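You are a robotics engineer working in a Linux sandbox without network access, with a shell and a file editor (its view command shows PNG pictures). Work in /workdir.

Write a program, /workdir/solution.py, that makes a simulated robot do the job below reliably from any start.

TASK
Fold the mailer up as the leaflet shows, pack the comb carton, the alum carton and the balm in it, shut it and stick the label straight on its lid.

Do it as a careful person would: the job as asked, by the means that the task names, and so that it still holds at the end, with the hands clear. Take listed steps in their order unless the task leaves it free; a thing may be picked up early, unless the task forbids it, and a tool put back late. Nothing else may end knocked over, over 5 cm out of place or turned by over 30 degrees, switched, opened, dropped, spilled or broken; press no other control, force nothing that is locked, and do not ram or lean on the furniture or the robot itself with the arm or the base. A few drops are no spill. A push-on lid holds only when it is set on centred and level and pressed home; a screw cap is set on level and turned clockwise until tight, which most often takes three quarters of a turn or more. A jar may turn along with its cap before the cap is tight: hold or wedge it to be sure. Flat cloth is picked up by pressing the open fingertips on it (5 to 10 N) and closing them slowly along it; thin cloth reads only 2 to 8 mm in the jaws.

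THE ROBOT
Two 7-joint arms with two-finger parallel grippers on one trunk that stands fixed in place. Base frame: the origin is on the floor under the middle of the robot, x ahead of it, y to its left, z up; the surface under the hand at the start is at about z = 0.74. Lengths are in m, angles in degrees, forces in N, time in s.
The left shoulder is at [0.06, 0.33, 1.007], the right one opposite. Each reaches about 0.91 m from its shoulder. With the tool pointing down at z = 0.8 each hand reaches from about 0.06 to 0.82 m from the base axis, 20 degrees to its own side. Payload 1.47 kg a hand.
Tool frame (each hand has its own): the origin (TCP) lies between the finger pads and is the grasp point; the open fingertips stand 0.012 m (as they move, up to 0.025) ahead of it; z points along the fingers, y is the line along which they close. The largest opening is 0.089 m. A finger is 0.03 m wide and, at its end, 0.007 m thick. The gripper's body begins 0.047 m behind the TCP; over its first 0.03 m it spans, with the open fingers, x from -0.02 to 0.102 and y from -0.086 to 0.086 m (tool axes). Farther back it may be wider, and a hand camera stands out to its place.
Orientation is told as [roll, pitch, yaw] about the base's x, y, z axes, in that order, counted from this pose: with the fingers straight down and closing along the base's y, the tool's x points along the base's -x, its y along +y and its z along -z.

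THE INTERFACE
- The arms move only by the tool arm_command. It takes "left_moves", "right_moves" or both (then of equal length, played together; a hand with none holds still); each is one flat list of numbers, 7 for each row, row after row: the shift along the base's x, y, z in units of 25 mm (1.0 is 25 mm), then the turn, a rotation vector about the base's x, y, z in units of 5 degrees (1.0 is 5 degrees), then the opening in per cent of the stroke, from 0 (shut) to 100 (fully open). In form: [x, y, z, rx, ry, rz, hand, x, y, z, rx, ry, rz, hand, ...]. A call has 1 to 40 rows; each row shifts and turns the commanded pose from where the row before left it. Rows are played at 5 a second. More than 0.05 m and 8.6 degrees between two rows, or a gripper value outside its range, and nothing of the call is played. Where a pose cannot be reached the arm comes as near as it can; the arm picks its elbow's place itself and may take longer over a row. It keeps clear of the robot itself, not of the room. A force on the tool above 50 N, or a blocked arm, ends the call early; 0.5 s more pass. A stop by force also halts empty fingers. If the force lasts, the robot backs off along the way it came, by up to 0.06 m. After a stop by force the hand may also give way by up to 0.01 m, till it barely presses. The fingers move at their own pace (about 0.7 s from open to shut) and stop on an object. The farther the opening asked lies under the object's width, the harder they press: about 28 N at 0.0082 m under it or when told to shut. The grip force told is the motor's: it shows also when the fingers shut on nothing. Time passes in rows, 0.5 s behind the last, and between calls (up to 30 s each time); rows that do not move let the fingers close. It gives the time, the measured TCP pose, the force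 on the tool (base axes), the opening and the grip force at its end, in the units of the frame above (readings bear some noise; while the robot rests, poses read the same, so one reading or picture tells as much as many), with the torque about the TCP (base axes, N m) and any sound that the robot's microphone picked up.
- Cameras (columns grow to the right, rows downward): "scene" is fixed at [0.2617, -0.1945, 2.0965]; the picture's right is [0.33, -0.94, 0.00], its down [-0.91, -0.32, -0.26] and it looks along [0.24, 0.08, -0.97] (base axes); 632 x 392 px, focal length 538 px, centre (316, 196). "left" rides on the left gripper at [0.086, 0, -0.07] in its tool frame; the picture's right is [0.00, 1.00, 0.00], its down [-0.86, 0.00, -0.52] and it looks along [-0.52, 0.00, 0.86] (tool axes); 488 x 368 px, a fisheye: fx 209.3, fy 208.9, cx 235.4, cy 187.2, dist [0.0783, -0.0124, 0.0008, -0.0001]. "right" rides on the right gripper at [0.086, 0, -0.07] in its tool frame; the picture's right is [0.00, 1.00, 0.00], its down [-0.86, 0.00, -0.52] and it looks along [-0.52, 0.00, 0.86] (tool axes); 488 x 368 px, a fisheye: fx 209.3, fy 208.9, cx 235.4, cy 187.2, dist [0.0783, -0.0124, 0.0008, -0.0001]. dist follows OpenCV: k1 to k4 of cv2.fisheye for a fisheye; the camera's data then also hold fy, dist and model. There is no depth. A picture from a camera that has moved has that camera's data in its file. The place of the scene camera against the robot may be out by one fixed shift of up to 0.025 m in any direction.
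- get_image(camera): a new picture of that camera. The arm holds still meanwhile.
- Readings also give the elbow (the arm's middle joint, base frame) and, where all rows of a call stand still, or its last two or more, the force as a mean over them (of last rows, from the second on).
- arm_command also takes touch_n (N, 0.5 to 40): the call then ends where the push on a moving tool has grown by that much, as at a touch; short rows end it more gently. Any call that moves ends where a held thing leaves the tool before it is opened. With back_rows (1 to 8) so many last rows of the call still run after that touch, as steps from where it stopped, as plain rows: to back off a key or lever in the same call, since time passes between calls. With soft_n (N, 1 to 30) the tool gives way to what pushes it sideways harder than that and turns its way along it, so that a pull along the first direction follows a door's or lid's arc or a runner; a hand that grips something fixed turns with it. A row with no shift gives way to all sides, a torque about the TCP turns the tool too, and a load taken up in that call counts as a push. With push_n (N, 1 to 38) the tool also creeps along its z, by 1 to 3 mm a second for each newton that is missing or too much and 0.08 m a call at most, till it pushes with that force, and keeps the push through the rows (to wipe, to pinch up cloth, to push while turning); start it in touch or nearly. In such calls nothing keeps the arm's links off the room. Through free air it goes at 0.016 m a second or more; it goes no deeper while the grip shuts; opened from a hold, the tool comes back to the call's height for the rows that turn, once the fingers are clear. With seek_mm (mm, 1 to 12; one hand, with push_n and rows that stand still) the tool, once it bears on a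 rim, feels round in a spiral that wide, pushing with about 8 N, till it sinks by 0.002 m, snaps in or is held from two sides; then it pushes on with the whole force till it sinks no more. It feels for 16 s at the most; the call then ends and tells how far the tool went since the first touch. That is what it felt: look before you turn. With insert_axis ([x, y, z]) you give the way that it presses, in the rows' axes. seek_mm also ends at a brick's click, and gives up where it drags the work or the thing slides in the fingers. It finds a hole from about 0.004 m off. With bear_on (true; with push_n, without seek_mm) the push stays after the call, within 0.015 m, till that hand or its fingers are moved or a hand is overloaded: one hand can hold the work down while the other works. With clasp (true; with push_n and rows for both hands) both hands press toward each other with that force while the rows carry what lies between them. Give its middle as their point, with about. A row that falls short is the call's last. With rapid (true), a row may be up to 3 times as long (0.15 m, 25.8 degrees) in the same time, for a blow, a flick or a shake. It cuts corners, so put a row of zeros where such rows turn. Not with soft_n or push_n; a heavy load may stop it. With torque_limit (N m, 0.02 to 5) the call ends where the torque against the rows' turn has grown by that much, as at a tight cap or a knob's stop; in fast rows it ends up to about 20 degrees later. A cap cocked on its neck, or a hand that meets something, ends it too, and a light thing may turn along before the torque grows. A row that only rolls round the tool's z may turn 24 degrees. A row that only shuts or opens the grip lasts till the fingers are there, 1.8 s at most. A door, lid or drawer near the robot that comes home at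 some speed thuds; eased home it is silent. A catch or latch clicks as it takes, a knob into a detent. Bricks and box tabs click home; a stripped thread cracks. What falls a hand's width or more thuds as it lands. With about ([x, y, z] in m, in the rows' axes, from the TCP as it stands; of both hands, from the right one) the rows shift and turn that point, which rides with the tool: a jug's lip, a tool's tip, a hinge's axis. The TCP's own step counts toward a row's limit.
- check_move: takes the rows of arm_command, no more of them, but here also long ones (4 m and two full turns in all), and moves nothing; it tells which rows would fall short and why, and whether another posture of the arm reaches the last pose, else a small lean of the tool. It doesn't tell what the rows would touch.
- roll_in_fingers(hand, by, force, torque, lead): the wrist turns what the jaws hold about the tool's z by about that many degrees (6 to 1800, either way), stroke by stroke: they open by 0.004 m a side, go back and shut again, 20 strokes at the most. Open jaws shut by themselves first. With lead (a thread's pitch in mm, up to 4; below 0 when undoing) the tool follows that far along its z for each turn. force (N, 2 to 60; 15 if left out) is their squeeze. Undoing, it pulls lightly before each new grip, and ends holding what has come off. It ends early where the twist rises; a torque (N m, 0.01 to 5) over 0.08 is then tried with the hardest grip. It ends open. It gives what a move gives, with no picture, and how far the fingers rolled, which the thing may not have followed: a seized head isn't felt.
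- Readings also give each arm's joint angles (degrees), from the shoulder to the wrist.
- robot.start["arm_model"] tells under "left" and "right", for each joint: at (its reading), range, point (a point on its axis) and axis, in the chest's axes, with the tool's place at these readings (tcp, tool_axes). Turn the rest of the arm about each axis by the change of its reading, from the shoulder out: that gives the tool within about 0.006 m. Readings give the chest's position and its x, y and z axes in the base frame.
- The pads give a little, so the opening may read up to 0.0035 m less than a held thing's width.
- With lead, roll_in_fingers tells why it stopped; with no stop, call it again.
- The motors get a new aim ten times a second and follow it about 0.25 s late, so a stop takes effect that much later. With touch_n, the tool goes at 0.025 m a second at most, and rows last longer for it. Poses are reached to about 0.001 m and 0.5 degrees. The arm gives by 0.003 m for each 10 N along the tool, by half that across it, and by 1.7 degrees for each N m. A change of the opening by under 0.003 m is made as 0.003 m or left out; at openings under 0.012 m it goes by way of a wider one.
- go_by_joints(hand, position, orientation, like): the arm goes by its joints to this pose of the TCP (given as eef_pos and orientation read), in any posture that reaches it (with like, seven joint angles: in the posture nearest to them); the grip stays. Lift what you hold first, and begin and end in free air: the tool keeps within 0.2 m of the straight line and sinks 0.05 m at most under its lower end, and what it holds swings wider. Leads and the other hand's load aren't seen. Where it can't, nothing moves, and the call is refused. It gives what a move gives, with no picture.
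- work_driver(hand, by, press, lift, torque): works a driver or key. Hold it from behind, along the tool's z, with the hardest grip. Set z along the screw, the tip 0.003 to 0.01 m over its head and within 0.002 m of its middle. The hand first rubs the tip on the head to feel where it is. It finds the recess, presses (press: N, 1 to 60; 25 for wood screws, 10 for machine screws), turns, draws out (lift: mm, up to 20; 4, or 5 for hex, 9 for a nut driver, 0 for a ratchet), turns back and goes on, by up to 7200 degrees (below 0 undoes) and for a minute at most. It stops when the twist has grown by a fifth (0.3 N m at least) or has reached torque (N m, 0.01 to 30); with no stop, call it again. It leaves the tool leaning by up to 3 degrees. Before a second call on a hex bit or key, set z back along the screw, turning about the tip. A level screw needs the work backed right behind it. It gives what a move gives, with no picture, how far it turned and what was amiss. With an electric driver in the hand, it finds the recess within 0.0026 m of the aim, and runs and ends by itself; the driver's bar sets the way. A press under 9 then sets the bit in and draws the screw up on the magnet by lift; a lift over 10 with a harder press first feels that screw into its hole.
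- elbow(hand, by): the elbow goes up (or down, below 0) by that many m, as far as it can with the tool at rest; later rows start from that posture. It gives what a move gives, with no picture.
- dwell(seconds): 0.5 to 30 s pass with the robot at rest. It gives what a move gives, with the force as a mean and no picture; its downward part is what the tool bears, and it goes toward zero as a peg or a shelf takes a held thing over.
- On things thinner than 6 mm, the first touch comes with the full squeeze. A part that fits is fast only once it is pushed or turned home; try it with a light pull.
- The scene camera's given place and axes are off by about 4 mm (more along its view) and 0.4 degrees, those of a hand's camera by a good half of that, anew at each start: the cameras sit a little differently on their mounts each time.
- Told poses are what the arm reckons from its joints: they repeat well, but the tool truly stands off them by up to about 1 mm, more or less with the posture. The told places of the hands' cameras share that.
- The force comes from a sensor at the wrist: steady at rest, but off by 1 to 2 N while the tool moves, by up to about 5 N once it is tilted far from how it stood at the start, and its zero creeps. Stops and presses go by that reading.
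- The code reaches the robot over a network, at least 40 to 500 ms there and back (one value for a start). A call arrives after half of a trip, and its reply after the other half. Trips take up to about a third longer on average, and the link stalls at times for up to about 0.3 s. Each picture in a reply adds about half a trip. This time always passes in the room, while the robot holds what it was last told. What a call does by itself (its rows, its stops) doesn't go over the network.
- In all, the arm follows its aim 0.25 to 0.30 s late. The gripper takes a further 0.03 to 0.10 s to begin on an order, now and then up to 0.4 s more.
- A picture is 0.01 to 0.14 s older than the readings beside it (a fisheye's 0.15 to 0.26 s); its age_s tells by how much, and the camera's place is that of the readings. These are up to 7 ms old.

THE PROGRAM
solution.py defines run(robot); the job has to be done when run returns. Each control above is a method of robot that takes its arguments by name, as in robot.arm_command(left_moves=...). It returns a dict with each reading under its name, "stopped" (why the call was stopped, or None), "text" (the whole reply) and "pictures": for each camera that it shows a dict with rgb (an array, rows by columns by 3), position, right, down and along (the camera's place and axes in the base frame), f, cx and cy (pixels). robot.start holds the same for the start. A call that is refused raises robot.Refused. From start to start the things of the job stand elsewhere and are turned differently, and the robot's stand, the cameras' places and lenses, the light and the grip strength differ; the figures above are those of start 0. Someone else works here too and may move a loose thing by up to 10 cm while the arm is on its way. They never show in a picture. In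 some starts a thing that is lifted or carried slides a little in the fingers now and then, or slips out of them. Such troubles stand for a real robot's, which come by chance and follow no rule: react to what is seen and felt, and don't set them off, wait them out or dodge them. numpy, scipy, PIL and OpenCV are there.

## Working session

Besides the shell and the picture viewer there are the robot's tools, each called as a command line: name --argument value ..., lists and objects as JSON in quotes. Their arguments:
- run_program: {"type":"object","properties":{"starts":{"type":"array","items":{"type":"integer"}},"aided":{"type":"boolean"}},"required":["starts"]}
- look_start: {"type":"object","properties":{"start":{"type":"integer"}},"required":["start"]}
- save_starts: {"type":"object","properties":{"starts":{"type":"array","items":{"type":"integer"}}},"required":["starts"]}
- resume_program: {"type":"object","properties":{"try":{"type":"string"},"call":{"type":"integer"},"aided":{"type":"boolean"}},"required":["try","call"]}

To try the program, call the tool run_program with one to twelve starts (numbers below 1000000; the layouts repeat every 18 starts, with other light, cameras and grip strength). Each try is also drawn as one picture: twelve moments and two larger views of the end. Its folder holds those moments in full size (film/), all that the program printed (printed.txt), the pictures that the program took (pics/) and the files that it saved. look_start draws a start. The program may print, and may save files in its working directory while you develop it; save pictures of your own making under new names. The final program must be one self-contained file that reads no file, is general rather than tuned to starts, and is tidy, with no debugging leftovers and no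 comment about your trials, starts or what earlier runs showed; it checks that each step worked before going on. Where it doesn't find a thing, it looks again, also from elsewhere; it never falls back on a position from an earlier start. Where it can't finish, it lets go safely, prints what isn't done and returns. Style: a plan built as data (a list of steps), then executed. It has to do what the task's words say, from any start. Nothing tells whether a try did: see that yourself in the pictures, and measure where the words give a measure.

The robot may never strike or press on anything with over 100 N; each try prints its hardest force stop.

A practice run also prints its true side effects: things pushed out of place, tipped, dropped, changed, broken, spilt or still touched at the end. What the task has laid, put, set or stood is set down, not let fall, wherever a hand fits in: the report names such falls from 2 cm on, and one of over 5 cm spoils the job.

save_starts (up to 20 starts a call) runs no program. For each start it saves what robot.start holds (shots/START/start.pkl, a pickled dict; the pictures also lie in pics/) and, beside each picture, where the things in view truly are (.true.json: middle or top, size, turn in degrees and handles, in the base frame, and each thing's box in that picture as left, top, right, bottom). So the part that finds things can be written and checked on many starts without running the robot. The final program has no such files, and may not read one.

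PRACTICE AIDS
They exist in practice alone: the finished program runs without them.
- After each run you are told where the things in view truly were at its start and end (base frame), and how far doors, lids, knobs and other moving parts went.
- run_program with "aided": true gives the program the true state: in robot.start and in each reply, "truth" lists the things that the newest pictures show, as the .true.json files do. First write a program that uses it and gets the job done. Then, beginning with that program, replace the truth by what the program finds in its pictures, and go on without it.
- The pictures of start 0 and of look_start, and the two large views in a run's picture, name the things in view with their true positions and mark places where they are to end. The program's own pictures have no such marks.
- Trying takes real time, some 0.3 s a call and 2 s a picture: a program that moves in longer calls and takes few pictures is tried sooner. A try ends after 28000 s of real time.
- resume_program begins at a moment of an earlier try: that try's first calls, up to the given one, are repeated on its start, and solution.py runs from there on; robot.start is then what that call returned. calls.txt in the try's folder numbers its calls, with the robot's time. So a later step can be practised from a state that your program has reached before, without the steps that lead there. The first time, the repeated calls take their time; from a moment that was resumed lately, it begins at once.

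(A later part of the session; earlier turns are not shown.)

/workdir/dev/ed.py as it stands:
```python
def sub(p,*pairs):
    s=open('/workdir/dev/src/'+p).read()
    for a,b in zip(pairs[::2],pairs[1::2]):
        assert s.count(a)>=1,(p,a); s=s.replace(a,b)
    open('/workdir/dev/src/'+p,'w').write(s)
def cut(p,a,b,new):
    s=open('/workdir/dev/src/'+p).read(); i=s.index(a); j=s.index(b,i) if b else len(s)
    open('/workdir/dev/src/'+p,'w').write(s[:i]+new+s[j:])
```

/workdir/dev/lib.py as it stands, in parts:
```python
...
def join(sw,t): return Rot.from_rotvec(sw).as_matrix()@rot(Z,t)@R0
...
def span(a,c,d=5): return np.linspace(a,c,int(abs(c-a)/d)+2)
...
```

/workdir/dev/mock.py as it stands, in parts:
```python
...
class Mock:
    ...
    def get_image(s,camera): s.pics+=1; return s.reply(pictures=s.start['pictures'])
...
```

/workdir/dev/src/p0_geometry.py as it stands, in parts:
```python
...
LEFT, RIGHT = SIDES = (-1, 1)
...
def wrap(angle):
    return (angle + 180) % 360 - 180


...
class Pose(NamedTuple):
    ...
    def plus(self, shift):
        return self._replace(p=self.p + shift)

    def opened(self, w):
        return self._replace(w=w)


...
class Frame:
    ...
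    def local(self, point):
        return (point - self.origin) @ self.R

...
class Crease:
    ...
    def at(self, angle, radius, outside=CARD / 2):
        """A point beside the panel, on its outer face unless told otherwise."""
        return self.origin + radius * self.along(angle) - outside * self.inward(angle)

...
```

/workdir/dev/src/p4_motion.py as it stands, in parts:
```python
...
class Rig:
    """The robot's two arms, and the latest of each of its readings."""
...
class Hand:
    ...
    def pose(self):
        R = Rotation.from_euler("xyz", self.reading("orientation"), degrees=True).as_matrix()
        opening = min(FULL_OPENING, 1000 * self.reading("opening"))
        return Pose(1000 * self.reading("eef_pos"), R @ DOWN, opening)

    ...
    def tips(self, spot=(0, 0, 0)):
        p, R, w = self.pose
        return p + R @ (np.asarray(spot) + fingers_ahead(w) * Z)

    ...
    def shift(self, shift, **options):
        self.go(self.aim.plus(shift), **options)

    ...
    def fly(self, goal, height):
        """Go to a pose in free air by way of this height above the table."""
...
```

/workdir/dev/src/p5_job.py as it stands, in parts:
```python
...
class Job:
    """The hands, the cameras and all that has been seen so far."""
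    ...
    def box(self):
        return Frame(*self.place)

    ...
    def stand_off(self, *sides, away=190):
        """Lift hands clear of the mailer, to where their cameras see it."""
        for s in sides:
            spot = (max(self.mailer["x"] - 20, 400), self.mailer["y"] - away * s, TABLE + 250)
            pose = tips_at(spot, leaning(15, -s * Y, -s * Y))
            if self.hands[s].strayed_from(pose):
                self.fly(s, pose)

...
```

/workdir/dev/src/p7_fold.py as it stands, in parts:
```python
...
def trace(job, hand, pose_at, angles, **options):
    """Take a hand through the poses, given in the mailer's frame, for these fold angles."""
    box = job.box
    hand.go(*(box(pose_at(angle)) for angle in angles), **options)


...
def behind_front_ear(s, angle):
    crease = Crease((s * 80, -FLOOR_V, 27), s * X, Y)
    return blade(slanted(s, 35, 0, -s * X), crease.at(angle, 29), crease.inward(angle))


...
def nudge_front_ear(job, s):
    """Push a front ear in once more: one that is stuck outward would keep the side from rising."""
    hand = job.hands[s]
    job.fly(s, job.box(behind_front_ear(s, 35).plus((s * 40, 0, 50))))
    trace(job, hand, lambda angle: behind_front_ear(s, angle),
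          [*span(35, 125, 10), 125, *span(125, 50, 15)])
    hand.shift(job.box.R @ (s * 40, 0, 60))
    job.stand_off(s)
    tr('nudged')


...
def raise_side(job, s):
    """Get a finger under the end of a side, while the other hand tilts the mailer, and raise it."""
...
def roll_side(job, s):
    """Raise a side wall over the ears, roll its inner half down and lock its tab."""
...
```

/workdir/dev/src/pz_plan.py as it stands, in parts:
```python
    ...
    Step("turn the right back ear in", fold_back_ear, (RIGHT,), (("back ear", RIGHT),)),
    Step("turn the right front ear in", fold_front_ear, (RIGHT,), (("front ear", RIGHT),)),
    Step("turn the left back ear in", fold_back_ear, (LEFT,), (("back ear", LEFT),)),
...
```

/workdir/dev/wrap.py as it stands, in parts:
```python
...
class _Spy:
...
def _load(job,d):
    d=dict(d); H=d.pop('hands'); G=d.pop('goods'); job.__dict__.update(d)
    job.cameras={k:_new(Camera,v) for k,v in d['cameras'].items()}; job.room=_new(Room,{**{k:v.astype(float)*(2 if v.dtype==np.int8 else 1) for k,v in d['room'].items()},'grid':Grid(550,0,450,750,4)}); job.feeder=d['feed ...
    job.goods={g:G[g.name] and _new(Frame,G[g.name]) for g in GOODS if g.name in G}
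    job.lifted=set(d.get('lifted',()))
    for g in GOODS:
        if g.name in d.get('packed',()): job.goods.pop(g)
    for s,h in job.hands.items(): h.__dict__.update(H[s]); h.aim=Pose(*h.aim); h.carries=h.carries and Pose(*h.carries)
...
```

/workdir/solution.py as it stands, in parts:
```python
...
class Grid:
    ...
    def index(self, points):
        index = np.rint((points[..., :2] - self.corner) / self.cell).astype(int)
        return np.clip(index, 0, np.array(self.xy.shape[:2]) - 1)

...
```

```bash
cd /workdir/runs; for d in 069* 070* 071* 068*67; do [ -f $d/log.txt ] && { echo "== $d $(ls $d | tr '\n' ' ')"; grep -i "fe=\|nudged\|tilted\|raised\|rolled" $d/log.txt | cut -c1-170 | head -12; }; done | head -90; grep -l "rfe=" */log.txt | tail -30 | while read f; do echo $f $(grep -o "[rl]fe=[0-9-]*/[0-9-]*" $f | tr '\n' ' '); done
```

```text
== 069_start54 calls.txt dev.pkl film.png log.txt printed.txt solution.py 
  376 look 159/0 [465,3,-91] err [0.9,-0.6,-0.6] rfe=84/80
  438 look 149/0 [465,3,-92] err [-0.2,-0.4,-0.8] lfe=83/82
  445 tilted   [465,3,-92] err [-0.2,1.6,0.2] fw=79/91 low=2/0 row=7/0 tilt14
  446 raised   [465,3,-92] err [-1.2,-0.4,0.2] fw=90/91 low=31/0 lwt=9/0 liw=8/0 row=1/0
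  447 rolled 140 R[2,0,4] [465,3,-92] err [-0.2,-0.4,-0.8] lfe=90/82 lbe=90/82 low=90/0 lwt=35/0 liw=12/0
  448 rolled 185 R[1,0,3] [465,3,-92] err [-1.2,-0.4,0.2] low=90/0 lwt=80/0 liw=10/0
  491 tilted  L[0,1,4] [467,0,-92] err [-0.9,-5.6,-0.3] row=5/0 rwt=3/0 riw=2/0 tilt16
  492 raised  L[-1,1,4] [467,0,-92] err [-0.9,-3.6,-0.3] row=48/0 rwt=7/0 riw=6/0
  493 rolled 140 L[-2,0,5] [467,0,-92] err [-0.9,-3.6,-0.3] rfe=90/80 rbe=90/82 row=90/0 rwt=32/0 riw=13/0
  494 rolled 185 L[-2,0,4] [467,0,-92] err [0.1,-3.6,-0.3] row=89/0 rwt=82/0 riw=10/0
== 069_start55 calls.txt dev.pkl film.png log.txt printed.txt solution.py 
  392 look 129/1 [408,14,-90] err [0.1,0.7,0.6] rfe=84/80
  458 look 124/0 [410,13,-91] err [0.3,1.5,0.4] lfe=84/82
  465 tilted  L[-5,1,2] R[7,-1,-1] [410,13,-91] err [3.3,8.5,0.4] fw=82/90 low=-11/0 lwt=14/0 liw=16/0 row=6/0 tilt11
  466 raised  L[-2,1,3] R[5,-2,4] [410,13,-91] err [1.3,3.5,0.4] fw=90/90 low=-0/0 lwt=12/0 liw=61/0 row=1/0
  467 rolled 140 L[-1,1,4] R[1,-1,3] [410,13,-91] err [0.3,2.5,0.4] lfe=87/82 low=65/0 lwt=14/0 liw=89/0
  468 rolled 185 L[1,2,6] R[1,-1,3] [410,13,-91] err [1.3,2.5,0.4] lbe=86/82 low=84/0 lwt=12/0 liw=90/0
  472 pinched 29.9 L[10,2,1] R[-8,-1,1] [410,13,-91] err [2.3,-2.5,-0.6] lfe=90/82 lbe=90/82 low=91/0 lwt=31/0 liw=133/0
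  484 pinched 41.0 L[-1,0,15] R[-2,-1,2] [410,13,-91] err [1.3,1.5,0.4] lfe=94/82 low=91/0 lwt=70/0 liw=103/0
  486 pushed  L[-1,1,5] R[3,-1,4] [410,13,-91] err [1.3,3.5,0.4] lfe=90/82 low=90/0 lwt=58/0 liw=115/0
  497 look 41/107 [410,13,-91] err [33.3,-19.5,3.4] fw=66/74 bw=55/59 lfe=84/82 lbe=75/82 low=51/0 lwt=38/0 liw=78/0 rfe=66/80 row=10/0 tilt55
  505 look 5/133 [410,13,-91] err [39.3,-19.5,3.4] fw=74/74 bw=54/59 liw=78/0 rfe=69/80 tilt44
  512 look 28/164 [410,13,-91] err [40.3,-17.5,7.4] fw=68/74 low=51/0 lwt=38/0 liw=78/0 rfe=67/80 tilt54
== 069_start56 calls.txt dev.pkl film.png log.txt printed.txt solution.py 
  355 look 117/0 [405,92,-90] err [0.4,-0.3,0.4] rfe=83/82
  416 look 131/0 [407,91,-90] err [0.9,-0.2,0.3] lfe=82/82
  423 tilted  L[-3,2,0] R[3,-1,0] [407,91,-90] err [2.9,13.8,-0.7] fw=79/89 low=6/0 lwt=9/0 liw=8/0 tilt11
  424 raised  R[4,0,5] [407,91,-90] err [-1.1,8.8,0.3] fw=90/89 low=2/0 lwt=23/0 liw=43/0 tilt2
  425 rolled 140 L[-1,2,3] R[0,0,3] [407,91,-90] err [-1.1,6.8,0.3] lfe=88/82 lbe=79/82 low=73/0 lwt=23/0 liw=52/0
  426 rolled 185 R[0,0,3] [407,91,-90] err [-1.1,7.8,0.3] lbe=89/82 low=90/0 lwt=31/0 liw=66/0
  430 pinched 9.2 L[9,1,-6] R[-9,0,6] [407,91,-90] err [0.9,-0.2,-0.7] lfe=90/82 low=90/0 lwt=58/0 liw=122/0
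  455 look 321/3 [409,83,-90] err [1.6,-0.0,0.2] lfe=82/82 lbe=76/83 low=49/48 lwt=34/18 liw=75/2
  473 tilted   [410,81,-89] err [3.6,1.8,0.6] fw=76/90 bw=59/60 lwt=34/19 liw=75/3 row=7/0 tilt18
  474 raised   [410,81,-89] err [1.6,-0.2,0.6] fw=90/90 lfe=85/82 lwt=34/19 liw=75/3 row=1/0
  475 rolled 140  [410,81,-89] err [1.6,-0.2,0.6] lwt=36/19 liw=82/3
  476 rolled 185 L[-2,1,4] R[3,0,0] [410,81,-89] err [1.6,1.8,0.6] lfe=126/82 low=60/49 lwt=38/19 liw=81/3
== 069_start57 calls.txt dev.pkl film.png log.txt printed.txt solution.py 
  352 look 130/0 [421,88,-91] err [-0.4,1.8,0.5] rfe=85/82
  412 look 139/0 [420,87,-92] err [-1.0,1.8,-0.5] lfe=84/80
  419 tilted  L[-5,1,2] R[5,-2,0] [420,87,-92] err [1.0,9.8,-0.5] fw=82/90 lwt=13/0 liw=13/0 tilt9
  420 raised  L[-9,-2,13] R[12,-3,6] [420,87,-92] err [-1.0,10.8,0.5] fw=90/90 lwt=1/0 liw=59/0
  421 rolled 140  [420,87,-92] err [-1.0,3.8,-0.5] liw=59/0
  422 rolled 185  [420,87,-92] err [-1.0,3.8,-0.5] liw=59/0
  426 pinched 3.3 L[4,0,-4] R[-4,-1,4] [420,87,-92] err [-1.0,-0.2,-0.5] fw=88/90 lfe=90/80 liw=32/0 tilt2
  426 pushed  L[4,0,-4] R[-4,-1,4] [420,87,-92] err [-1.0,-0.2,-0.5] lfe=90/80 liw=32/0 tilt2
  439 look 339/0 [421,85,-91] err [-1.4,1.6,0.2] lfe=84/80 liw=32/0
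  457 tilted   [420,84,-91] err [0.5,3.6,-0.8] fw=77/90 bw=60/61 lwt=-0/30 liw=32/0 row=7/0 tilt17
  458 raised  R[0,0,3] [420,84,-91] err [-1.5,2.6,0.2] fw=89/90 low=13/-1 lwt=7/30 liw=54/0 row=1/0
  459 rolled 140 R[1,0,4] [420,84,-91] err [-1.5,2.6,-0.8] lfe=88/80 lbe=83/82 low=78/-1 lwt=9/30 liw=63/0
== 069_start58 calls.txt dev.pkl film.png log.txt printed.txt solution.py 
  340 look 144/0 [470,13,-92] err [0.2,-0.1,-0.2] rfe=84/82
  401 look 154/0 [472,12,-92] err [0.6,-1.5,-0.3] lfe=84/82
  408 tilted   [472,12,-92] err [-0.4,0.5,-0.3] fw=82/90 row=4/0 tilt8
  409 raised  R[1,0,2] [472,12,-92] err [-0.4,-0.5,-0.3] fw=90/90 row=1/0
  410 rolled 140  [472,12,-92] err [-0.4,-1.5,-0.3]
  411 rolled 185 R[0,0,3] [472,12,-92] err [-0.4,-1.5,-0.3]
  415 pinched 2.8 L[1,0,-4] R[-1,-1,4] [472,12,-92] err [-0.4,-2.5,-0.3] lfe=90/82
  428 look 374/0 [472,10,-92] err [0.3,-1.6,0.3] lfe=84/82
  445 tilted   [473,8,-92] err [1.2,0.2,0.1] fw=76/90 row=7/0 tilt17
  446 raised  R[1,0,4] [473,8,-92] err [-1.8,-1.8,0.1] fw=90/90 low=31/-1 lwt=10/-1 liw=9/-1 row=1/0
  447 rolled 140 R[1,0,4] [473,8,-92] err [-0.8,-1.8,0.1] lfe=90/82 lbe=90/82 low=90/-1 lwt=37/-1 liw=13/-1
  448 rolled 185 R[2,0,4] [473,8,-92] err [-1.8,-0.8,0.1] low=90/-1 lwt=81/-1 liw=10/-1
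== 069_start59 calls.txt dev.pkl film.png log.txt printed.txt solution.py 
  347 look 132/0 [496,107,-89] err [1.3,0.8,-0.2] rfe=82/82
  409 look 113/0 [499,105,-89] err [0.6,0.9,0.1] lfe=84/82
  416 tilted   [499,105,-89] err [1.6,0.9,0.1] fw=84/89 row=4/0 tilt7
  417 raised  R[0,-1,3] [499,105,-89] err [0.6,0.9,0.1] fw=90/89 row=1/0
  418 rolled 140 R[0,-1,3] [499,105,-89] err [0.6,-0.1,0.1]
  419 rolled 185 R[0,-1,3] [499,105,-89] err [0.6,0.9,0.1]
  423 pinched 3.1 L[1,0,-3] R[0,-1,4] [499,105,-89] err [0.6,-1.1,0.1] lfe=89/82
  454 tilted   [500,104,-89] err [1.8,3.2,0.1] fw=77/90 bw=60/60 lfe=84/82 row=7/0 tilt17
  455 raised  R[1,-1,4] [500,104,-89] err [-1.2,2.2,0.1] fw=90/90 low=31/0 lwt=9/-0 liw=8/-0 row=1/0
  456 rolled 140 R[1,-1,4] [500,104,-89] err [-1.2,2.2,0.1] lfe=90/82 lbe=90/82 low=90/0 lwt=33/-0 liw=13/-0
  457 rolled 185 R[2,-1,4] [500,104,-89] err [-1.2,2.2,0.1] low=89/0 lwt=81/-0 liw=10/-0
  501 tilted  L[0,0,4] [501,103,-89] err [1.3,-4.3,0.1] row=4/0 rwt=2/0 riw=2/0 tilt17
== 069_start60 calls.txt dev.pkl film.png log.txt printed.txt solution.py 
  296 look 144/0 [410,3,-89] err [0.7,0.8,-0.3] rfe=84/82
  358 look 127/0 [411,2,-89] err [0.4,2.1,0.6] lfe=82/82
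  396 tilted   [410,-7,-89] err [2.0,3.7,0.4] fw=77/90 bw=60/60 row=7/0 tilt17
  397 raised  R[1,0,4] [410,-7,-89] err [0.0,1.7,1.4] fw=90/90 low=32/1 lwt=8/-1 liw=8/-1 row=1/0
  398 rolled 140 R[2,-1,5] [410,-7,-89] err [1.0,0.7,0.4] lfe=90/82 lbe=90/80 low=90/1 lwt=34/-1 liw=13/-1
  399 rolled 185 R[2,-1,5] [410,-7,-89] err [1.0,1.7,0.4] low=89/1 lwt=80/-1 liw=11/-1
  445 tilted  L[-4,1,4] R[4,0,3] [410,-7,-88] err [-0.0,-7.5,-0.2] row=-14/0 rwt=20/0 riw=27/0 tilt12
  446 raised  L[-4,0,4] [410,-7,-88] err [-0.0,-0.5,-0.2] row=17/0 rwt=22/0 riw=55/0
  447 rolled 140 L[-2,0,4] R[2,1,4] [410,-7,-88] err [-0.0,0.5,-0.2] rfe=87/82 row=66/0 rwt=25/0 riw=71/0
  448 rolled 185 L[-2,0,3] R[1,3,6] [410,-7,-88] err [-0.0,0.5,0.8] rbe=86/82 row=84/0 rwt=27/0 riw=74/0
  452 pinched 34.0 L[5,0,1] R[-3,1,4] [410,-7,-88] err [1.0,4.5,0.8] rfe=89/82 rbe=89/82 row=89/0 rwt=79/0 riw=90/0
  464 pinched 40.0 L[-3,-1,3] R[6,2,11] [410,-7,-88] err [1.0,-0.5,0.8] rfe=93/82 row=91/0 rwt=70/0 riw=105/0
== 069_start61 calls.txt dev.pkl film.png log.txt printed.txt solution.py 
069_start60/log.txt rfe=84/82 lfe=82/82 lfe=90/82 rfe=87/82 rfe=89/82 rfe=93/82 rfe=90/82 rfe=85/82 rfe=118/82 rfe=85/82 rfe=99/82 rfe=98/82 rfe=89/82 rfe=84/82 rfe=131/82 rfe=84/82 rfe=87/82 rfe=99/82 rfe=100/82 rfe=102/82 rfe=86/82 rfe=109/82 rfe=92/82 rfe=88/82 rfe=86/82 rfe=140/82 rfe=83/82 rfe=96/82 rfe=98/82 rfe=102/82 rfe=84/82
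069_start61/log.txt rfe=82/82 lfe=84/82 lfe=90/82 lfe=84/82 lfe=88/82 lfe=84/82 lfe=135/82 lfe=84/82 lfe=88/82 lfe=96/82 lfe=97/82 lfe=87/82 lfe=84/82 rfe=76/82 lfe=146/82 lfe=151/82 lfe=150/82 lfe=150/82 lfe=158/82 lfe=158/82 lfe=96/82 lfe=96/82 lfe=96/82 lfe=96/82 lfe=96/82 lfe=96/82 lfe=140/82 lfe=150/82 lfe=150/82 lfe=155/82 lfe=155/82 lfe=99/82 lfe=99/82
069_start62/log.txt rfe=84/82 lfe=84/82 lfe=88/82 lfe=92/82 lfe=90/82 rfe=90/82 rfe=84/82 rfe=89/82 rfe=85/82 rfe=130/82 rfe=84/82 rfe=94/82 rfe=93/82 rfe=98/82 rfe=91/82 rfe=84/82 rfe=146/82 rfe=84/82 rfe=90/82 rfe=98/82 rfe=100/82 rfe=101/82 rfe=86/82 rfe=108/82 rfe=88/82
069_start64/log.txt rfe=86/82 lfe=84/82 lfe=91/82 lfe=83/82 lfe=90/82 rfe=90/82
069_start65/log.txt rfe=77/82 lfe=82/82 lfe=90/82 rfe=81/82 rfe=90/82 rfe=77/82 rfe=85/82 rfe=90/82
069_start67/log.txt rfe=79/82 lfe=83/82 lfe=89/82 lfe=83/82 rfe=76/82
070_start54/log.txt rfe=83/82 lfe=84/82 lfe=90/82 rfe=85/82 rfe=90/82
070_start55/log.txt rfe=82/80 lfe=83/82 lfe=90/82 rfe=85/80 rfe=90/80
070_start56/log.txt rfe=79/75 lfe=84/82 lfe=90/82 rfe=85/75 rfe=90/75 rfe=89/75 rfe=89/75 rfe=90/75
070_start57/log.txt rfe=85/82 lfe=84/82 lfe=90/82 rfe=90/82
070_start58/log.txt rfe=82/80 lfe=84/80 lfe=90/80 rfe=85/80 rfe=90/80
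070_start59/log.txt rfe=83/80 lfe=82/82 lfe=90/82 lfe=82/82 lfe=90/82 rfe=85/80 rfe=90/80
070_start60/log.txt rfe=84/82 lfe=82/82 lfe=90/82 rfe=90/82
070_start61/log.txt rfe=82/80 lfe=83/82 lfe=90/82 lfe=83/82 lfe=90/82 rfe=85/80 rfe=90/80
070_start62/log.txt rfe=82/82 lfe=81/82 lfe=90/82 rfe=84/82 rfe=90/82
070_start64/log.txt rfe=84/82 lfe=83/82 lfe=90/82 rfe=90/82
070_start65/log.txt rfe=83/80 lfe=77/82 lfe=90/82 rfe=90/80
070_start67/log.txt rfe=82/80 lfe=83/82 lfe=90/82 rfe=85/80 rfe=90/80
071_start54/log.txt rfe=84/82 lfe=85/82 lfe=90/82 rfe=90/82
071_start55/log.txt rfe=84/82 lfe=85/82 lfe=90/82 rfe=90/82
071_start56/log.txt rfe=83/80 lfe=83/82 lfe=90/82 rfe=90/80
071_start57/log.txt rfe=84/82 lfe=83/82 lfe=90/82 rfe=90/82
071_start58/log.txt rfe=83/75 lfe=84/82 lfe=90/82 rfe=85/75 rfe=90/75 rfe=90/75 rfe=89/75 rfe=90/75
071_start59/log.txt rfe=84/80 lfe=84/82 lfe=90/82 rfe=90/80
071_start60/log.txt rfe=83/82 lfe=82/82 rfe=80/82 lfe=90/82 rfe=85/82 rfe=90/82
071_start61/log.txt rfe=82/82 lfe=83/82 lfe=90/82 rfe=85/82 rfe=90/82
071_start62/log.txt rfe=84/80 lfe=82/85 lfe=90/85 rfe=90/80
071_start64/log.txt rfe=85/82 lfe=85/80 lfe=90/80 rfe=71/82 rfe=71/82 rfe=71/82 rfe=71/82 rfe=71/82 rfe=71/82 rfe=71/82 rfe=85/82 rfe=90/82 rfe=85/82 rfe=134/82 rfe=85/82 rfe=93/82 rfe=89/82 rfe=93/82 rfe=85/82 rfe=90/82 rfe=85/82
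071_start65/log.txt rfe=83/80 lfe=83/80 lfe=90/80 rfe=85/80 rfe=90/80
071_start67/log.txt rfe=84/82 lfe=84/82 lfe=90/82 rfe=90/82
```

```bash
cd /workdir/dev; grep -n "rfe=71" -B3 -A14 ../runs/071_start64/log.txt | cut -c1-190 | head -60
cat > s/e4.py <<'EOF'
def _truth(job):
    m=SPY.T['mailer']; job.mailer.update(x=m['centre'][0]*1000,y=m['centre'][1]*1000,yaw=m['yaw'])
def _tell(tag):
    SPY.get_image(camera='scene')
    if any(SPY.at.get('mailer '+n,0)<SPY.n for n in('right front ear','right outer wall')): SPY.get_image(camera='left')
    if any(SPY.at.get('mailer '+n,0)<SPY.n-1 for n in('right front ear','right outer wall')): SPY.get_image(camera='right')
    m=SPY.T['mailer']
    log(SPY.n,tag,*[f"{a}={SPY.T[n]['now']:.1f}{'' if SPY.at[n]>SPY.n-3 else '?'}" for k,(a,n) in _N.items() if n in SPY.T and a in('fw','bw','rfe','rbe','row','rwt','riw')],'tilt',m['tilt'],_r(JOB.box.local(np.array(m['centre'])*1000),1),wrap(m['yaw']-JOB.box.yaw),*(h.name[0].upper()+_r(JOB.box.R.T@h.force,1) for h in JOB.hands.values()))
def tr(tag,*extra): _tell(tag+' '+' '.join(map(str,extra)))
def _nudge(job,s,last):
    hand=job.hands[s]
    job.fly(s, job.box(behind_front_ear(s, 35).plus((s * 40, 0, 50))))
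    trace(job, hand, lambda angle: behind_front_ear(s, angle), [*span(35, last, 10), last]); _tell(f'at {last}')
    trace(job, hand, lambda angle: behind_front_ear(s, angle), span(last, 50, 15))
    hand.shift(job.box.R @ (s * 40, 0, 60)); _tell('nudged')
def run(robot):
    global SPY,JOB
    import zlib
    SPY=_Spy(robot,0)
    job=JOB=Job.__new__(Job); job.rig=Rig(SPY); job.hands=dict(zip(SIDES,job.rig.hands)); job.views=[]
    _load(job,_pk.loads(zlib.decompress(_b64.b64decode(RESUMES[0][4])))); job.clicks={RIGHT:0}
    for h in job.hands.values(): h.aim=h.pose; h.zero=np.zeros(3); h.holds=None; h.carries=None
    L=job.hands[LEFT]; L.holds='grip'; L.aim=L.pose.opened(0).plus(-1.2*Z)
    SPY.get_image(camera='scene'); SPY.get_image(camera='right'); _truth(job); job.mailer['front']=90
    try:
        _tell('start'); log(_r(job.box.local(L.tips()),1))
        _nudge(job,RIGHT,125)
        if SPY.T['mailer right front ear']['now']<80: _nudge(job,RIGHT,172)
        job.stand_off(RIGHT)
        raise_side(job,RIGHT)
    except Exception: log(_tb.format_exc()[-900:])
EOF
./mk run=071_start67 first=13 exp=s/e4.py
```

```text
48-  367 raised   [465,9,-91] err [-3.3,2.4,0.6] fw=89/90 low=31/0 lwt=9/0 liw=8/0 row=1/0
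49-  368 rolled 140  [465,9,-91] err [-1.3,2.4,-0.4] lfe=90/80 lbe=90/80 low=90/0 lwt=33/0 liw=13/0
50-  369 rolled 185  [465,9,-91] err [-2.3,0.4,-0.4] low=90/0 lwt=81/0 liw=11/0
51:  373 pinched 9.1 R[3,-1,1] [465,9,-91] err [-1.3,-3.6,-0.4] low=90/0 lwt=70/0 liw=110/0 rfe=71/82
52-   heard click at 379
53:  379 pushed  L[-8,-9,28] R[3,1,0] [465,9,-91] err [-2.3,-2.6,-0.4] lbe=90/80 low=90/0 lwt=81/0 liw=99/0 rfe=71/82
54:  392 look 185/0 [464,13,-91] err [-1.7,-0.8,0.1] liw=93/94 rfe=71/82
55:  392 <12 roll_side @359 [464,13,-91] err [-1.7,-0.8,0.1] lwt=87/86 rfe=71/82
56:  402 look 234/0 [466,13,-91] err [-0.3,-0.3,-0.1] rfe=71/82
57:  412 look 193/0 [464,12,-91] err [-0.8,-0.9,-0.5] rfe=71/82
58:  416 tilted -0.3 L[0,0,4] [464,12,-91] err [-1.8,-6.9,-0.5] rfe=71/82 tilt22
59-  417 raised  L[0,0,3] [464,12,-91] err [-2.8,-1.9,-0.5] row=16/0 rwt=63/0 riw=11/0
60-  418 rolled 140 L[0,0,4] [464,12,-91] err [-1.8,-1.9,0.5] row=3/0 rwt=63/0 riw=11/0
61-  419 rolled 185 L[-1,0,3] [464,12,-91] err [-1.8,-1.9,0.5] rfe=85/82 rwt=35/0 riw=11/0
62-  423 pinched 3.0 L[1,0,4] R[-1,0,-4] [464,12,-91] err [-0.8,1.1,0.5] rfe=90/82 rwt=35/0
63-  423 pushed  L[1,0,4] R[-1,0,-4] [464,12,-91] err [-0.8,1.1,0.5] rwt=35/0
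64-  NEED 424 the side wall did not roll together < run:2017 carry_out:1893 roll_side:1406 seat_tab:1391
65-     l [423,56,795] [0,-15,-92] F [0,-1,3] w 2.7 q [28,11,6,138,28,25,98]
66-     r [441,-68,856] [0,11,179] F [0,0,-1] w 30.0 q [40,3,-3,136,-13,33,48]
67-     []
68-PRINT Trying to roll and lock the right side: the side wall did not roll together.
69-  436 look 270/0 [464,13,-92] err [-1.1,-0.2,0.4] riw=-1/-3
70-  454 tilted -0.5 L[0,0,3] [464,12,-92] err [-0.7,-7.3,-0.3] rfe=85/82 tilt22
71-  455 raised  L[-1,0,5] [464,12,-92] err [-0.7,-2.3,-0.3] row=17/3 rwt=68/40 riw=8/-5
72-  456 rolled 140 L[-1,0,5] [464,12,-92] err [-0.7,-2.3,-0.3] row=40/3 rwt=99/40 riw=9/-5
resume 071_start67 430
```

resume_program --try "077_start82" --call 417 --aided true

```text
start 82: the program ran to its end; ended at 819 s after 33 calls; force stops 0; side effects: order box front is still touched; order box right inner is still touched; picture: runs/078_start82/film.png
truly, at the start (base frame, m): mailer middle [0.411, 0.05, 0.741], turned -124.0 degrees; comb carton middle [0.536, 0.317, 0.748], turned 127.0 degrees; mailer inside top [0.414, 0.048, 0.743], turned -124.0 degrees; alum carton middle [0.423, 0.285, 0.748], turned 172.0 degrees; balm middle [0.516, 0.425, 0.748], turned -69.0 degrees; label middle [0.437, -0.317, 0.815], turned -96.0 degrees; mailer right back ear middle [0.416, -0.073, 0.741], turned to 0.0 degrees (shut 90.0, open 0.0); mailer right outer wall middle [0.345, -0.046, 0.741], turned to -0.0 degrees (shut 90.0, open 0.0); mailer right wall top middle [0.325, -0.075, 0.741], turned to -0.0 degrees (shut 90.0, open 0.0); mailer right inner wall middle [0.305, -0.104, 0.741], turned to -0.0 degrees (shut 90.0, open 0.0); mailer right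 lid wing middle [0.48, -0.113, 0.741], turned to 0.0 degrees (shut 90.0, open 0.0); mailer left inner wall middle [0.516, 0.205, 0.741], turned to -0.0 degrees (shut 90.0, open 0.0); mailer back wall middle [0.474, 0.007, 0.741], turned to -0.0 degrees (shut 90.0, open 0.0); mailer right front ear middle [0.294, 0.01, 0.741], turned to -0.0 degrees (shut 90.0, open 0.0); mailer lid middle [0.535, -0.035, 0.741], turned to -0.0 degrees (shut 90.0, open 0.0); mailer left wall top middle [0.496, 0.176, 0.741], turned to -0.0 degrees (shut 90.0, open 0.0)
truly, at the end (base frame, m): mailer middle [0.472, 0.02, 0.741], turned -91.0 degrees; comb carton middle [0.536, 0.317, 0.748], turned 127.0 degrees; alum carton middle [0.423, 0.285, 0.748], turned 172.0 degrees; balm middle [0.516, 0.425, 0.748], turned -69.0 degrees; label middle [0.437, -0.317, 0.815], turned -96.0 degrees; mailer right wall top middle [0.47, -0.061, 0.807], turned to 80.2 degrees (shut 90.0, open 0.0); mailer right inner wall middle [0.471, -0.026, 0.808], turned to 9.7 degrees (shut 90.0, open 0.0); mailer left front ear middle [0.448, 0.101, 0.772], turned to 89.3 degrees (shut 90.0, open 0.0); mailer front wall middle [0.428, 0.021, 0.774], turned to 89.6 degrees (shut 90.0, open 0.0); mailer right front ear middle [0.446, -0.059, 0.772], turned to 90.7 degrees (shut 90.0, open 0.0); mailer right outer wall middle [0.47, -0.064, 0.774], turned to 89.2 degrees (shut 90.0, open 0.0); mailer left inner wall middle [0.473, 0.097, 0.776], turned to 95.1 degrees (shut 90.0, open 0.0); mailer left wall top middle [0.473, 0.1, 0.807], turned to 84.2 degrees (shut 90.0, open 0.0); mailer left outer wall middle [0.473, 0.104, 0.774], turned to 89.6 degrees (shut 90.0, open 0.0); mailer right back ear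 middle [0.513, -0.061, 0.778], turned to 88.9 degrees (shut 90.0, open 0.0); mailer left back ear middle [0.515, 0.1, 0.778], turned to 89.1 degrees (shut 90.0, open 0.0)
truly, parts that move: mailer right back ear turns from 90 (shut) to 0 (open) degrees: 0 at the start, -3.3 to 90 on the way, 88.9 at the end; mailer right outer wall turns from 90 (shut) to 0 (open) degrees: -0 at the start, -0 to 90.4 on the way, 89.2 at the end; mailer right wall top turns from 90 (shut) to 0 (open) degrees: -0 at the start, -0.1 to 80.3 on the way, 80.2 at the end; mailer right inner wall turns from 90 (shut) to 0 (open) degrees: -0 at the start, -0.1 to 13.1 on the way, 9.7 at the end; mailer right lid wing turns from 90 (shut) to 0 (open) degrees: 0 at the start, -1.5 to 3.7 on the way, 1 at the end; mailer left inner wall turns from 90 (shut) to 0 (open) degrees: -0 at the start, -0 to 109 on the way, 95.1 at the end; mailer back wall turns from 90 (shut) to 0 (open) degrees: -0 at the start, -0 to 138.1 on the way, 60.3 at the end; mailer right front ear turns from 90 (shut) to 0 (open) degrees: -0 at the start, -1 to 167.6 on the way, 90.7 at the end
```

```bash
cd /workdir/runs; d=$(ls -d * | tail -1); echo $d; cut -c1-220 $d/log.txt
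```

```text
078_start82
4 start fw=89.9 bw=60.3 rfe=51.4 rbe=76.2 row=0.6 tilt 0 [0.0,0.0,2.0] 0.0 L[-0.6,-1.7,5.4] R[0.5,1.1,0.7]
[-36.9,-43.4,30.7]
8 at 125 fw=89.9 bw=60.3 rfe=120.4 rbe=76.2 row=0.6 rwt=0.9 riw=1.0 tilt 0 [0.0,0.0,2.0] 0.0 L[-1.0,-0.5,4.4] R[0.8,0.7,-1.0]
11 nudged fw=89.9 bw=60.3 rfe=63.9 rbe=76.1 row=0.5 rwt=0.9 riw=1.0 tilt 0 [0.0,0.0,2.0] 0.0 L[-0.8,-0.7,4.2] R[-0.2,0.3,-0.8]
16 at 172 fw=89.8 bw=60.3 rfe=167.2 rbe=76.1 row=0.5 rwt=0.9 riw=1.0 tilt 0 [0.0,-1.0,2.0] 0.0 L[-1.5,-1.5,5.0] R[0.5,1.2,0.0]
19 nudged fw=89.8 bw=60.3 rfe=90.7 rbe=76.1 row=0.5 rwt=0.9 riw=1.0 tilt 0 [0.0,0.0,2.0] 0.0 L[-1.3,-1.2,4.9] R[-0.2,0.1,0.1]
27 tilted 0.6 fw=89.8 bw=60.3 rfe=90.7 rbe=76.1? row=0.4 rwt=0.9 riw=1.0 tilt 22 [-6.0,-0.1,33.0] 0.0 L[-0.5,-0.6,3.0] R[0.1,0.2,0.1]
29 raised  fw=89.9 bw=60.3 rfe=90.7 rbe=76.1 row=50.0 rwt=6.8 riw=5.9 tilt 0 [-1.0,-0.0,2.0] 0.0 L[-2.1,-1.5,5.2] R[0.8,0.7,-0.2]
31 rolled 140 fw=89.7 bw=60.3 rfe=90.7 rbe=90.0 row=90.4 rwt=33.5 riw=12.9 tilt 0 [-1.0,-0.0,1.0] 0.0 L[-1.6,-1.6,5.5] R[0.6,0.5,1.6]
33 rolled 185 fw=89.7 bw=60.3 rfe=90.7 rbe=88.8 row=89.0 rwt=80.3 riw=9.9 tilt 0 [-1.0,1.0,2.0] 0.0 L[-2.4,-1.2,5.0] R[-0.3,-0.5,1.4]
```

```bash
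cd /workdir/dev; cat > s/e.py <<'EOF'
from ed import *
sub('p7_fold.py', '''    """Push a front ear in once more: one that is stuck outward would keep the side from rising."""''',
 '''    """Crease a front ear fully once more: one that stands outward would keep the side from rising."""''',
 '''[*span(35, 125, 10), 125, *span(125, 50, 15)])''', '''[*span(35, 172, 10), 172, *span(172, 50, 15)])''')
EOF
PYTHONPATH=. python s/e.py; ./mk final; cp ../solution.py old/final_079.py; diff old/final_077.py old/final_079.py
python - <<'EOF'
s=open('s/e4.py').read()
s=s[:s.index("    try:\n        _tell('start')")]+'''    job.look=lambda *a:None
    try:
        roll_side(job,RIGHT); _tell('done'); log('clicks',job.rig.clicks)
    except Exception: log(_tb.format_exc()[-900:])
def tr(tag,*extra):
    if tag=='nudged': _tell(tag)
    else: log(SPY.n,tag,*extra,*(h.name[0].upper()+_r(JOB.box.R.T@h.force,1) for h in JOB.hands.values()))
'''
s=s.replace("    try:\n        roll_side","    job.stand_off=lambda *a,f=job.stand_off:f(*a) if SPY.n>3 else None\n    try:\n        roll_side")
open('s/e5.py','w').write(s)
EOF
./mk run=071_start67 first=13 exp=s/e5.py
cd ../runs; for f in */log.txt; do r=${f%%_*}; echo $r n=$(ls -d ${r}_* | wc -l) $(grep -h "^END" $f | cut -d' ' -f2-4) $(grep -h "^wall" $f); done | awk '$3>600 && $4=="t"' | sort -u -k1,1 | tail -14; stat -c '%w %y %n' 078_start82/*
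```

```text
1321c1321
<     """Push a front ear in once more: one that is stuck outward would keep the side from rising."""
---
>     """Crease a front ear fully once more: one that stands outward would keep the side from rising."""
1325c1325
<           [*span(35, 125, 10), 125, *span(125, 50, 15)])
---
>           [*span(35, 172, 10), 172, *span(172, 50, 15)])
resume 071_start67 430
059 n=1 903 t 1290
060 n=6 1025 t 1407 wall 16:59 17:50 cpu 159
062 n=12 735 t 1036 wall 18:04 18:43 cpu 107
063 n=12 811 t 1414 wall 19:39 20:31 cpu 161
065 n=1 749 t 1191 wall 21:46 21:49 cpu 12
067 n=12 836 t 1188 wall 22:18 23:03 cpu 149
069 n=12 887 t 1357 wall 00:39 01:33 cpu 150
070 n=12 1042 t 1511 wall 01:48 02:52 cpu 160
071 n=12 755 t 1172 wall 03:04 03:49 cpu 177
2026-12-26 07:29:17.398563425 +0000 1970-01-01 00:00:00.000000000 +0000 078_start82/calls.txt
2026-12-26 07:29:17.398563425 +0000 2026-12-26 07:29:17.398563425 +0000 078_start82/film
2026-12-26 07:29:17.394563425 +0000 1970-01-01 00:00:00.000000000 +0000 078_start82/film.png
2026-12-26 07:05:47.626496029 +0000 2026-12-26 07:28:13.486560370 +0000 078_start82/log.txt
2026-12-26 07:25:05.938551404 +0000 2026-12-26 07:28:13.473418695 +0000 078_start82/pics
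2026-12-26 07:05:46.913446797 +0000 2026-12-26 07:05:46.913446797 +0000 078_start82/printed.txt
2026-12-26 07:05:46.342495968 +0000 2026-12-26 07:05:46.346480132 +0000 078_start82/solution.py
```

resume_program --try "077_start82" --call 417 --aided true

```text
start 82: the program ran to its end; ended at 829 s after 35 calls; force stops 0; side effects: order box front is still touched; picture: runs/079_start82/film.png
truly, at the start (base frame, m): mailer middle [0.411, 0.05, 0.741], turned -124.0 degrees; comb carton middle [0.536, 0.317, 0.748], turned 127.0 degrees; mailer inside top [0.414, 0.048, 0.743], turned -124.0 degrees; alum carton middle [0.423, 0.285, 0.748], turned 172.0 degrees; balm middle [0.516, 0.425, 0.748], turned -69.0 degrees; label middle [0.437, -0.317, 0.815], turned -96.0 degrees; mailer right back ear middle [0.416, -0.073, 0.741], turned to 0.0 degrees (shut 90.0, open 0.0); mailer right outer wall middle [0.345, -0.046, 0.741], turned to -0.0 degrees (shut 90.0, open 0.0); mailer right wall top middle [0.325, -0.075, 0.741], turned to -0.0 degrees (shut 90.0, open 0.0); mailer right inner wall middle [0.305, -0.104, 0.741], turned to -0.0 degrees (shut 90.0, open 0.0); mailer right lid wing middle [0.48, -0.113, 0.741], turned to 0.0 degrees (shut 90.0, open 0.0); mailer left inner wall middle [0.516, 0.205, 0.741], turned to -0.0 degrees (shut 90.0, open 0.0); mailer back wall middle [0.474, 0.007, 0.741], turned to -0.0 degrees (shut 90.0, open 0.0); mailer right front ear middle [0.294, 0.01, 0.741], turned to -0.0 degrees (shut 90.0, open 0.0); mailer lid middle [0.535, -0.035, 0.741], turned to -0.0 degrees (shut 90.0, open 0.0); mailer left wall top middle [0.496, 0.176, 0.741], turned to -0.0 degrees (shut 90.0, open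 0.0)
truly, at the end (base frame, m): mailer middle [0.471, 0.019, 0.741], turned -91.0 degrees; comb carton middle [0.536, 0.317, 0.748], turned 127.0 degrees; mailer inside top [0.475, 0.019, 0.743], turned -91.0 degrees; balm middle [0.516, 0.425, 0.748], turned -69.0 degrees; label middle [0.437, -0.317, 0.815], turned -96.0 degrees; mailer front wall middle [0.427, 0.02, 0.774], turned to 89.8 degrees (shut 90.0, open 0.0); mailer left inner wall middle [0.472, 0.095, 0.776], turned to 95.1 degrees (shut 90.0, open 0.0); mailer left wall top middle [0.473, 0.099, 0.807], turned to 84.3 degrees (shut 90.0, open 0.0); mailer left outer wall middle [0.473, 0.102, 0.774], turned to 89.6 degrees (shut 90.0, open 0.0); mailer left back ear middle [0.515, 0.098, 0.778], turned to 89.1 degrees (shut 90.0, open 0.0); mailer back wall middle [0.531, 0.018, 0.77], turned to 60.3 degrees (shut 90.0, open 0.0); mailer right front ear middle [0.445, -0.061, 0.772], turned to 89.3 degrees (shut 90.0, open 0.0); mailer right inner wall middle [0.47, -0.057, 0.775], turned to 93.5 degrees (shut 90.0, open 0.0); mailer right wall top middle [0.469, -0.061, 0.807], turned to 85.8 degrees (shut 90.0, open 0.0); mailer right outer wall middle [0.469, -0.065, 0.774], turned to 89.6 degrees (shut 90.0, open 0.0); mailer right back ear middle [0.512, -0.062, 0.778], turned to 89.1 degrees (shut 90.0, open 0.0)
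truly, parts that move: mailer right back ear turns from 90 (shut) to 0 (open) degrees: 0 at the start, 0 to 90 on the way, 89.1 at the end; mailer right outer wall turns from 90 (shut) to 0 (open) degrees: -0 at the start, -0 to 90.4 on the way, 89.6 at the end; mailer right wall top turns from 90 (shut) to 0 (open) degrees: -0 at the start, -0 to 99.8 on the way, 85.8 at the end; mailer right inner wall turns from 90 (shut) to 0 (open) degrees: -0 at the start, -0 to 109.5 on the way, 93.5 at the end; mailer right lid wing turns from 90 (shut) to 0 (open) degrees: 0 at the start, 0 to 0.9 on the way, 0.9 at the end; mailer left inner wall turns from 90 (shut) to 0 (open) degrees: -0 at the start, -0 to 95.1 on the way, 95.1 at the end; mailer back wall turns from 90 (shut) to 0 (open) degrees: -0 at the start, -0 to 60.3 on the way, 60.3 at the end; mailer right front ear turns from 90 (shut) to 0 (open) degrees: -0 at the start, -0 to 90 on the way, 89.3 at the end
```

```bash
cd /workdir/dev; ./mk final; cmp ../solution.py old/final_079.py && echo final-in-place; cd /workdir/runs; d=$(ls -d * | tail -1); echo $d; cut -c1-220 $d/log.txt
```

```text
final-in-place
079_start82
10 nudged fw=89.8 bw=60.3 rfe=84.3 rbe=76.1 row=0.5 rwt=0.9? riw=1.0? tilt 0 [0.0,0.0,2.0] 0.0 L[-0.4,-0.8,4.7] R[0.0,0.0,0.0]
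14 tilted 0.3 L[-0.7,-2.0,4.5] R[-0.4,0.1,0.1]
15 raised L[-2.3,-1.7,5.4] R[0.5,0.4,-0.7]
16 rolled 140 L[-1.4,-1.3,5.0] R[0.1,0.1,1.5]
17 rolled 185 L[-2.1,-1.3,5.2] R[-0.3,-0.7,1.1]
21 pinched 9.2 L[0.7,-1.4,4.9] R[-1.9,0.2,-3.2]
   heard click at 25
25 pushed L[0.9,0.0,3.6] R[4.8,-6.5,17.2]
35 done fw=89.8 bw=60.3 rfe=89.3 rbe=89.1 row=89.6 rwt=85.8 riw=93.5 tilt 0 [0.0,0.0,1.0] 0.0 L[-0.3,-1.3,5.0] R[0.0,0.0,0.0]
clicks 1
```

```bash
cd /workdir/dev; ./mk; ls ../shots | head -20 | tr '\n' ' '; echo
(timeout 280 python mock.py 10 17 > /tmp/m1.txt 2>&1 &) ; (timeout 280 python mock.py 12 15 > /tmp/m2.txt 2>&1 &); sleep 5
for i in $(seq 56); do pgrep -f mock.py >/dev/null || break; sleep 5; done
./mk final; cmp ../solution.py old/final_079.py && echo final-in-place
for f in /tmp/m1.txt /tmp/m2.txt; do grep -o "^#[0-9]* calls [0-9]* pics [0-9]*" $f; grep -o "PRINT [^;]*" $f | cut -c1-140; grep -v "^#" $f | cut -c1-260; done
```

```text
0 1 10 11 12 13 14 15 16 17 2 3 4 5 6 7 8 9 
final-in-place
#10 calls 457 pics 138
#17 calls 474 pics 139
      let_go/withdraw/play l hits front=3, lay_label/take_label/play r feeder=0
      let_go/withdraw/play l hits front=3, lay_label/take_label/play r feeder=0
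#12 calls 474 pics 139
#15 calls 475 pics 139
      let_go/withdraw/play l hits front=3, lay_label/take_label/play r feeder=0
      let_go/withdraw/play l hits front=3
```

View /workdir/runs/077_start88/film.png

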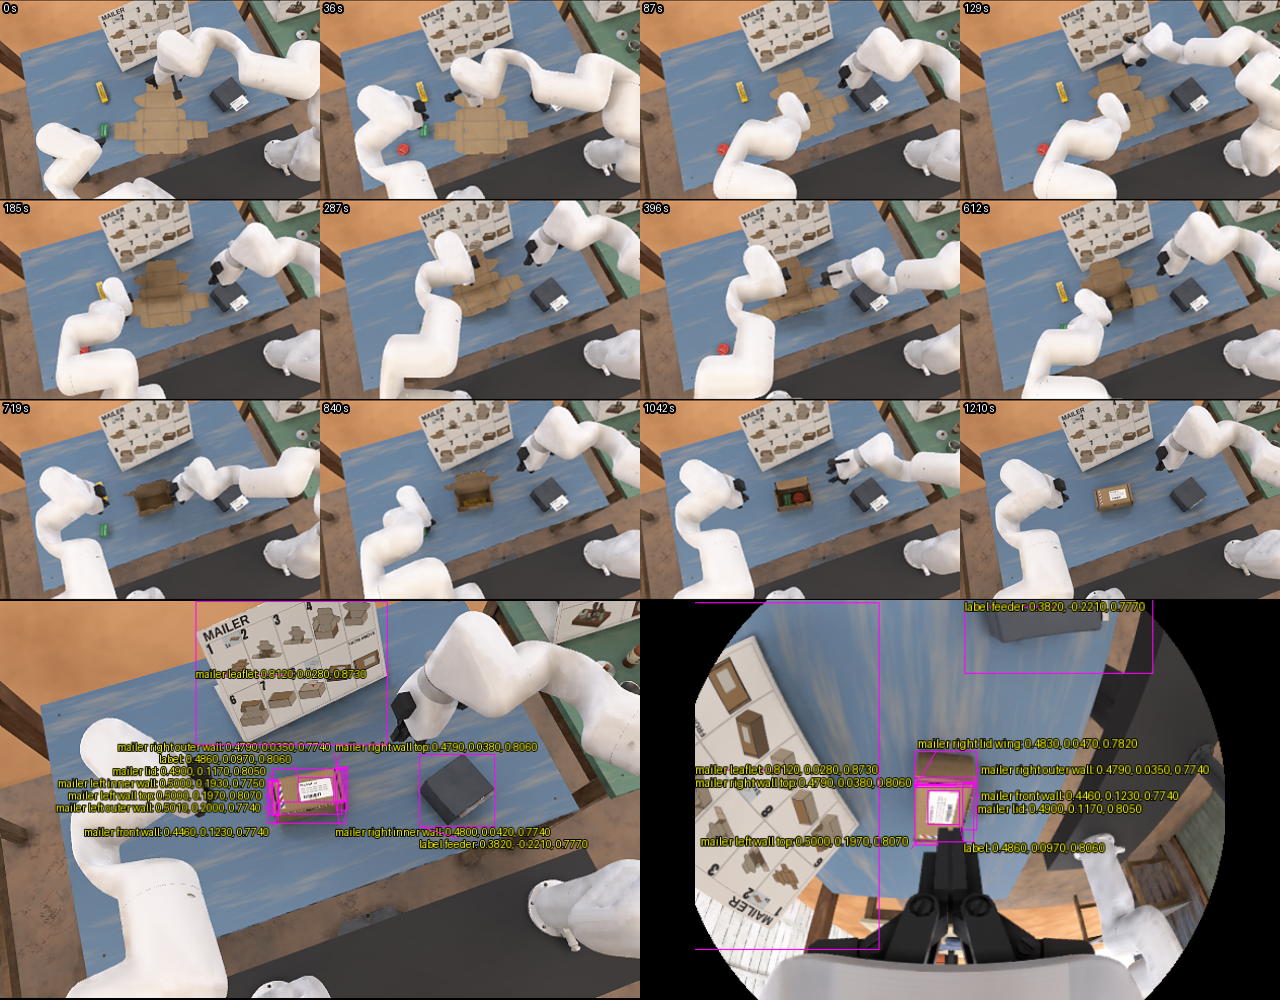

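```bash
cd /workdir; grep -c "NEED\|Traceback\|FAILED\|Not done" /tmp/m1.txt /tmp/m2.txt; python -c "
import solution as s; print(len(s.PLAN), callable(s.run))"; rm -rf __pycache__; grep -c "\btr(\|\bpk(\|truth\|pickle\|open(" solution.py; diff runs/077_start80/solution.py solution.py
```

```text
/tmp/m1.txt:0
/tmp/m2.txt:0
24 True
0
1321c1321
<     """Push a front ear in once more: one that is stuck outward would keep the side from rising."""
---
>     """Crease a front ear fully once more: one that stands outward would keep the side from rising."""
1325c1325
<           [*span(35, 125, 10), 125, *span(125, 50, 15)])
---
>           [*span(35, 172, 10), 172, *span(172, 50, 15)])
```

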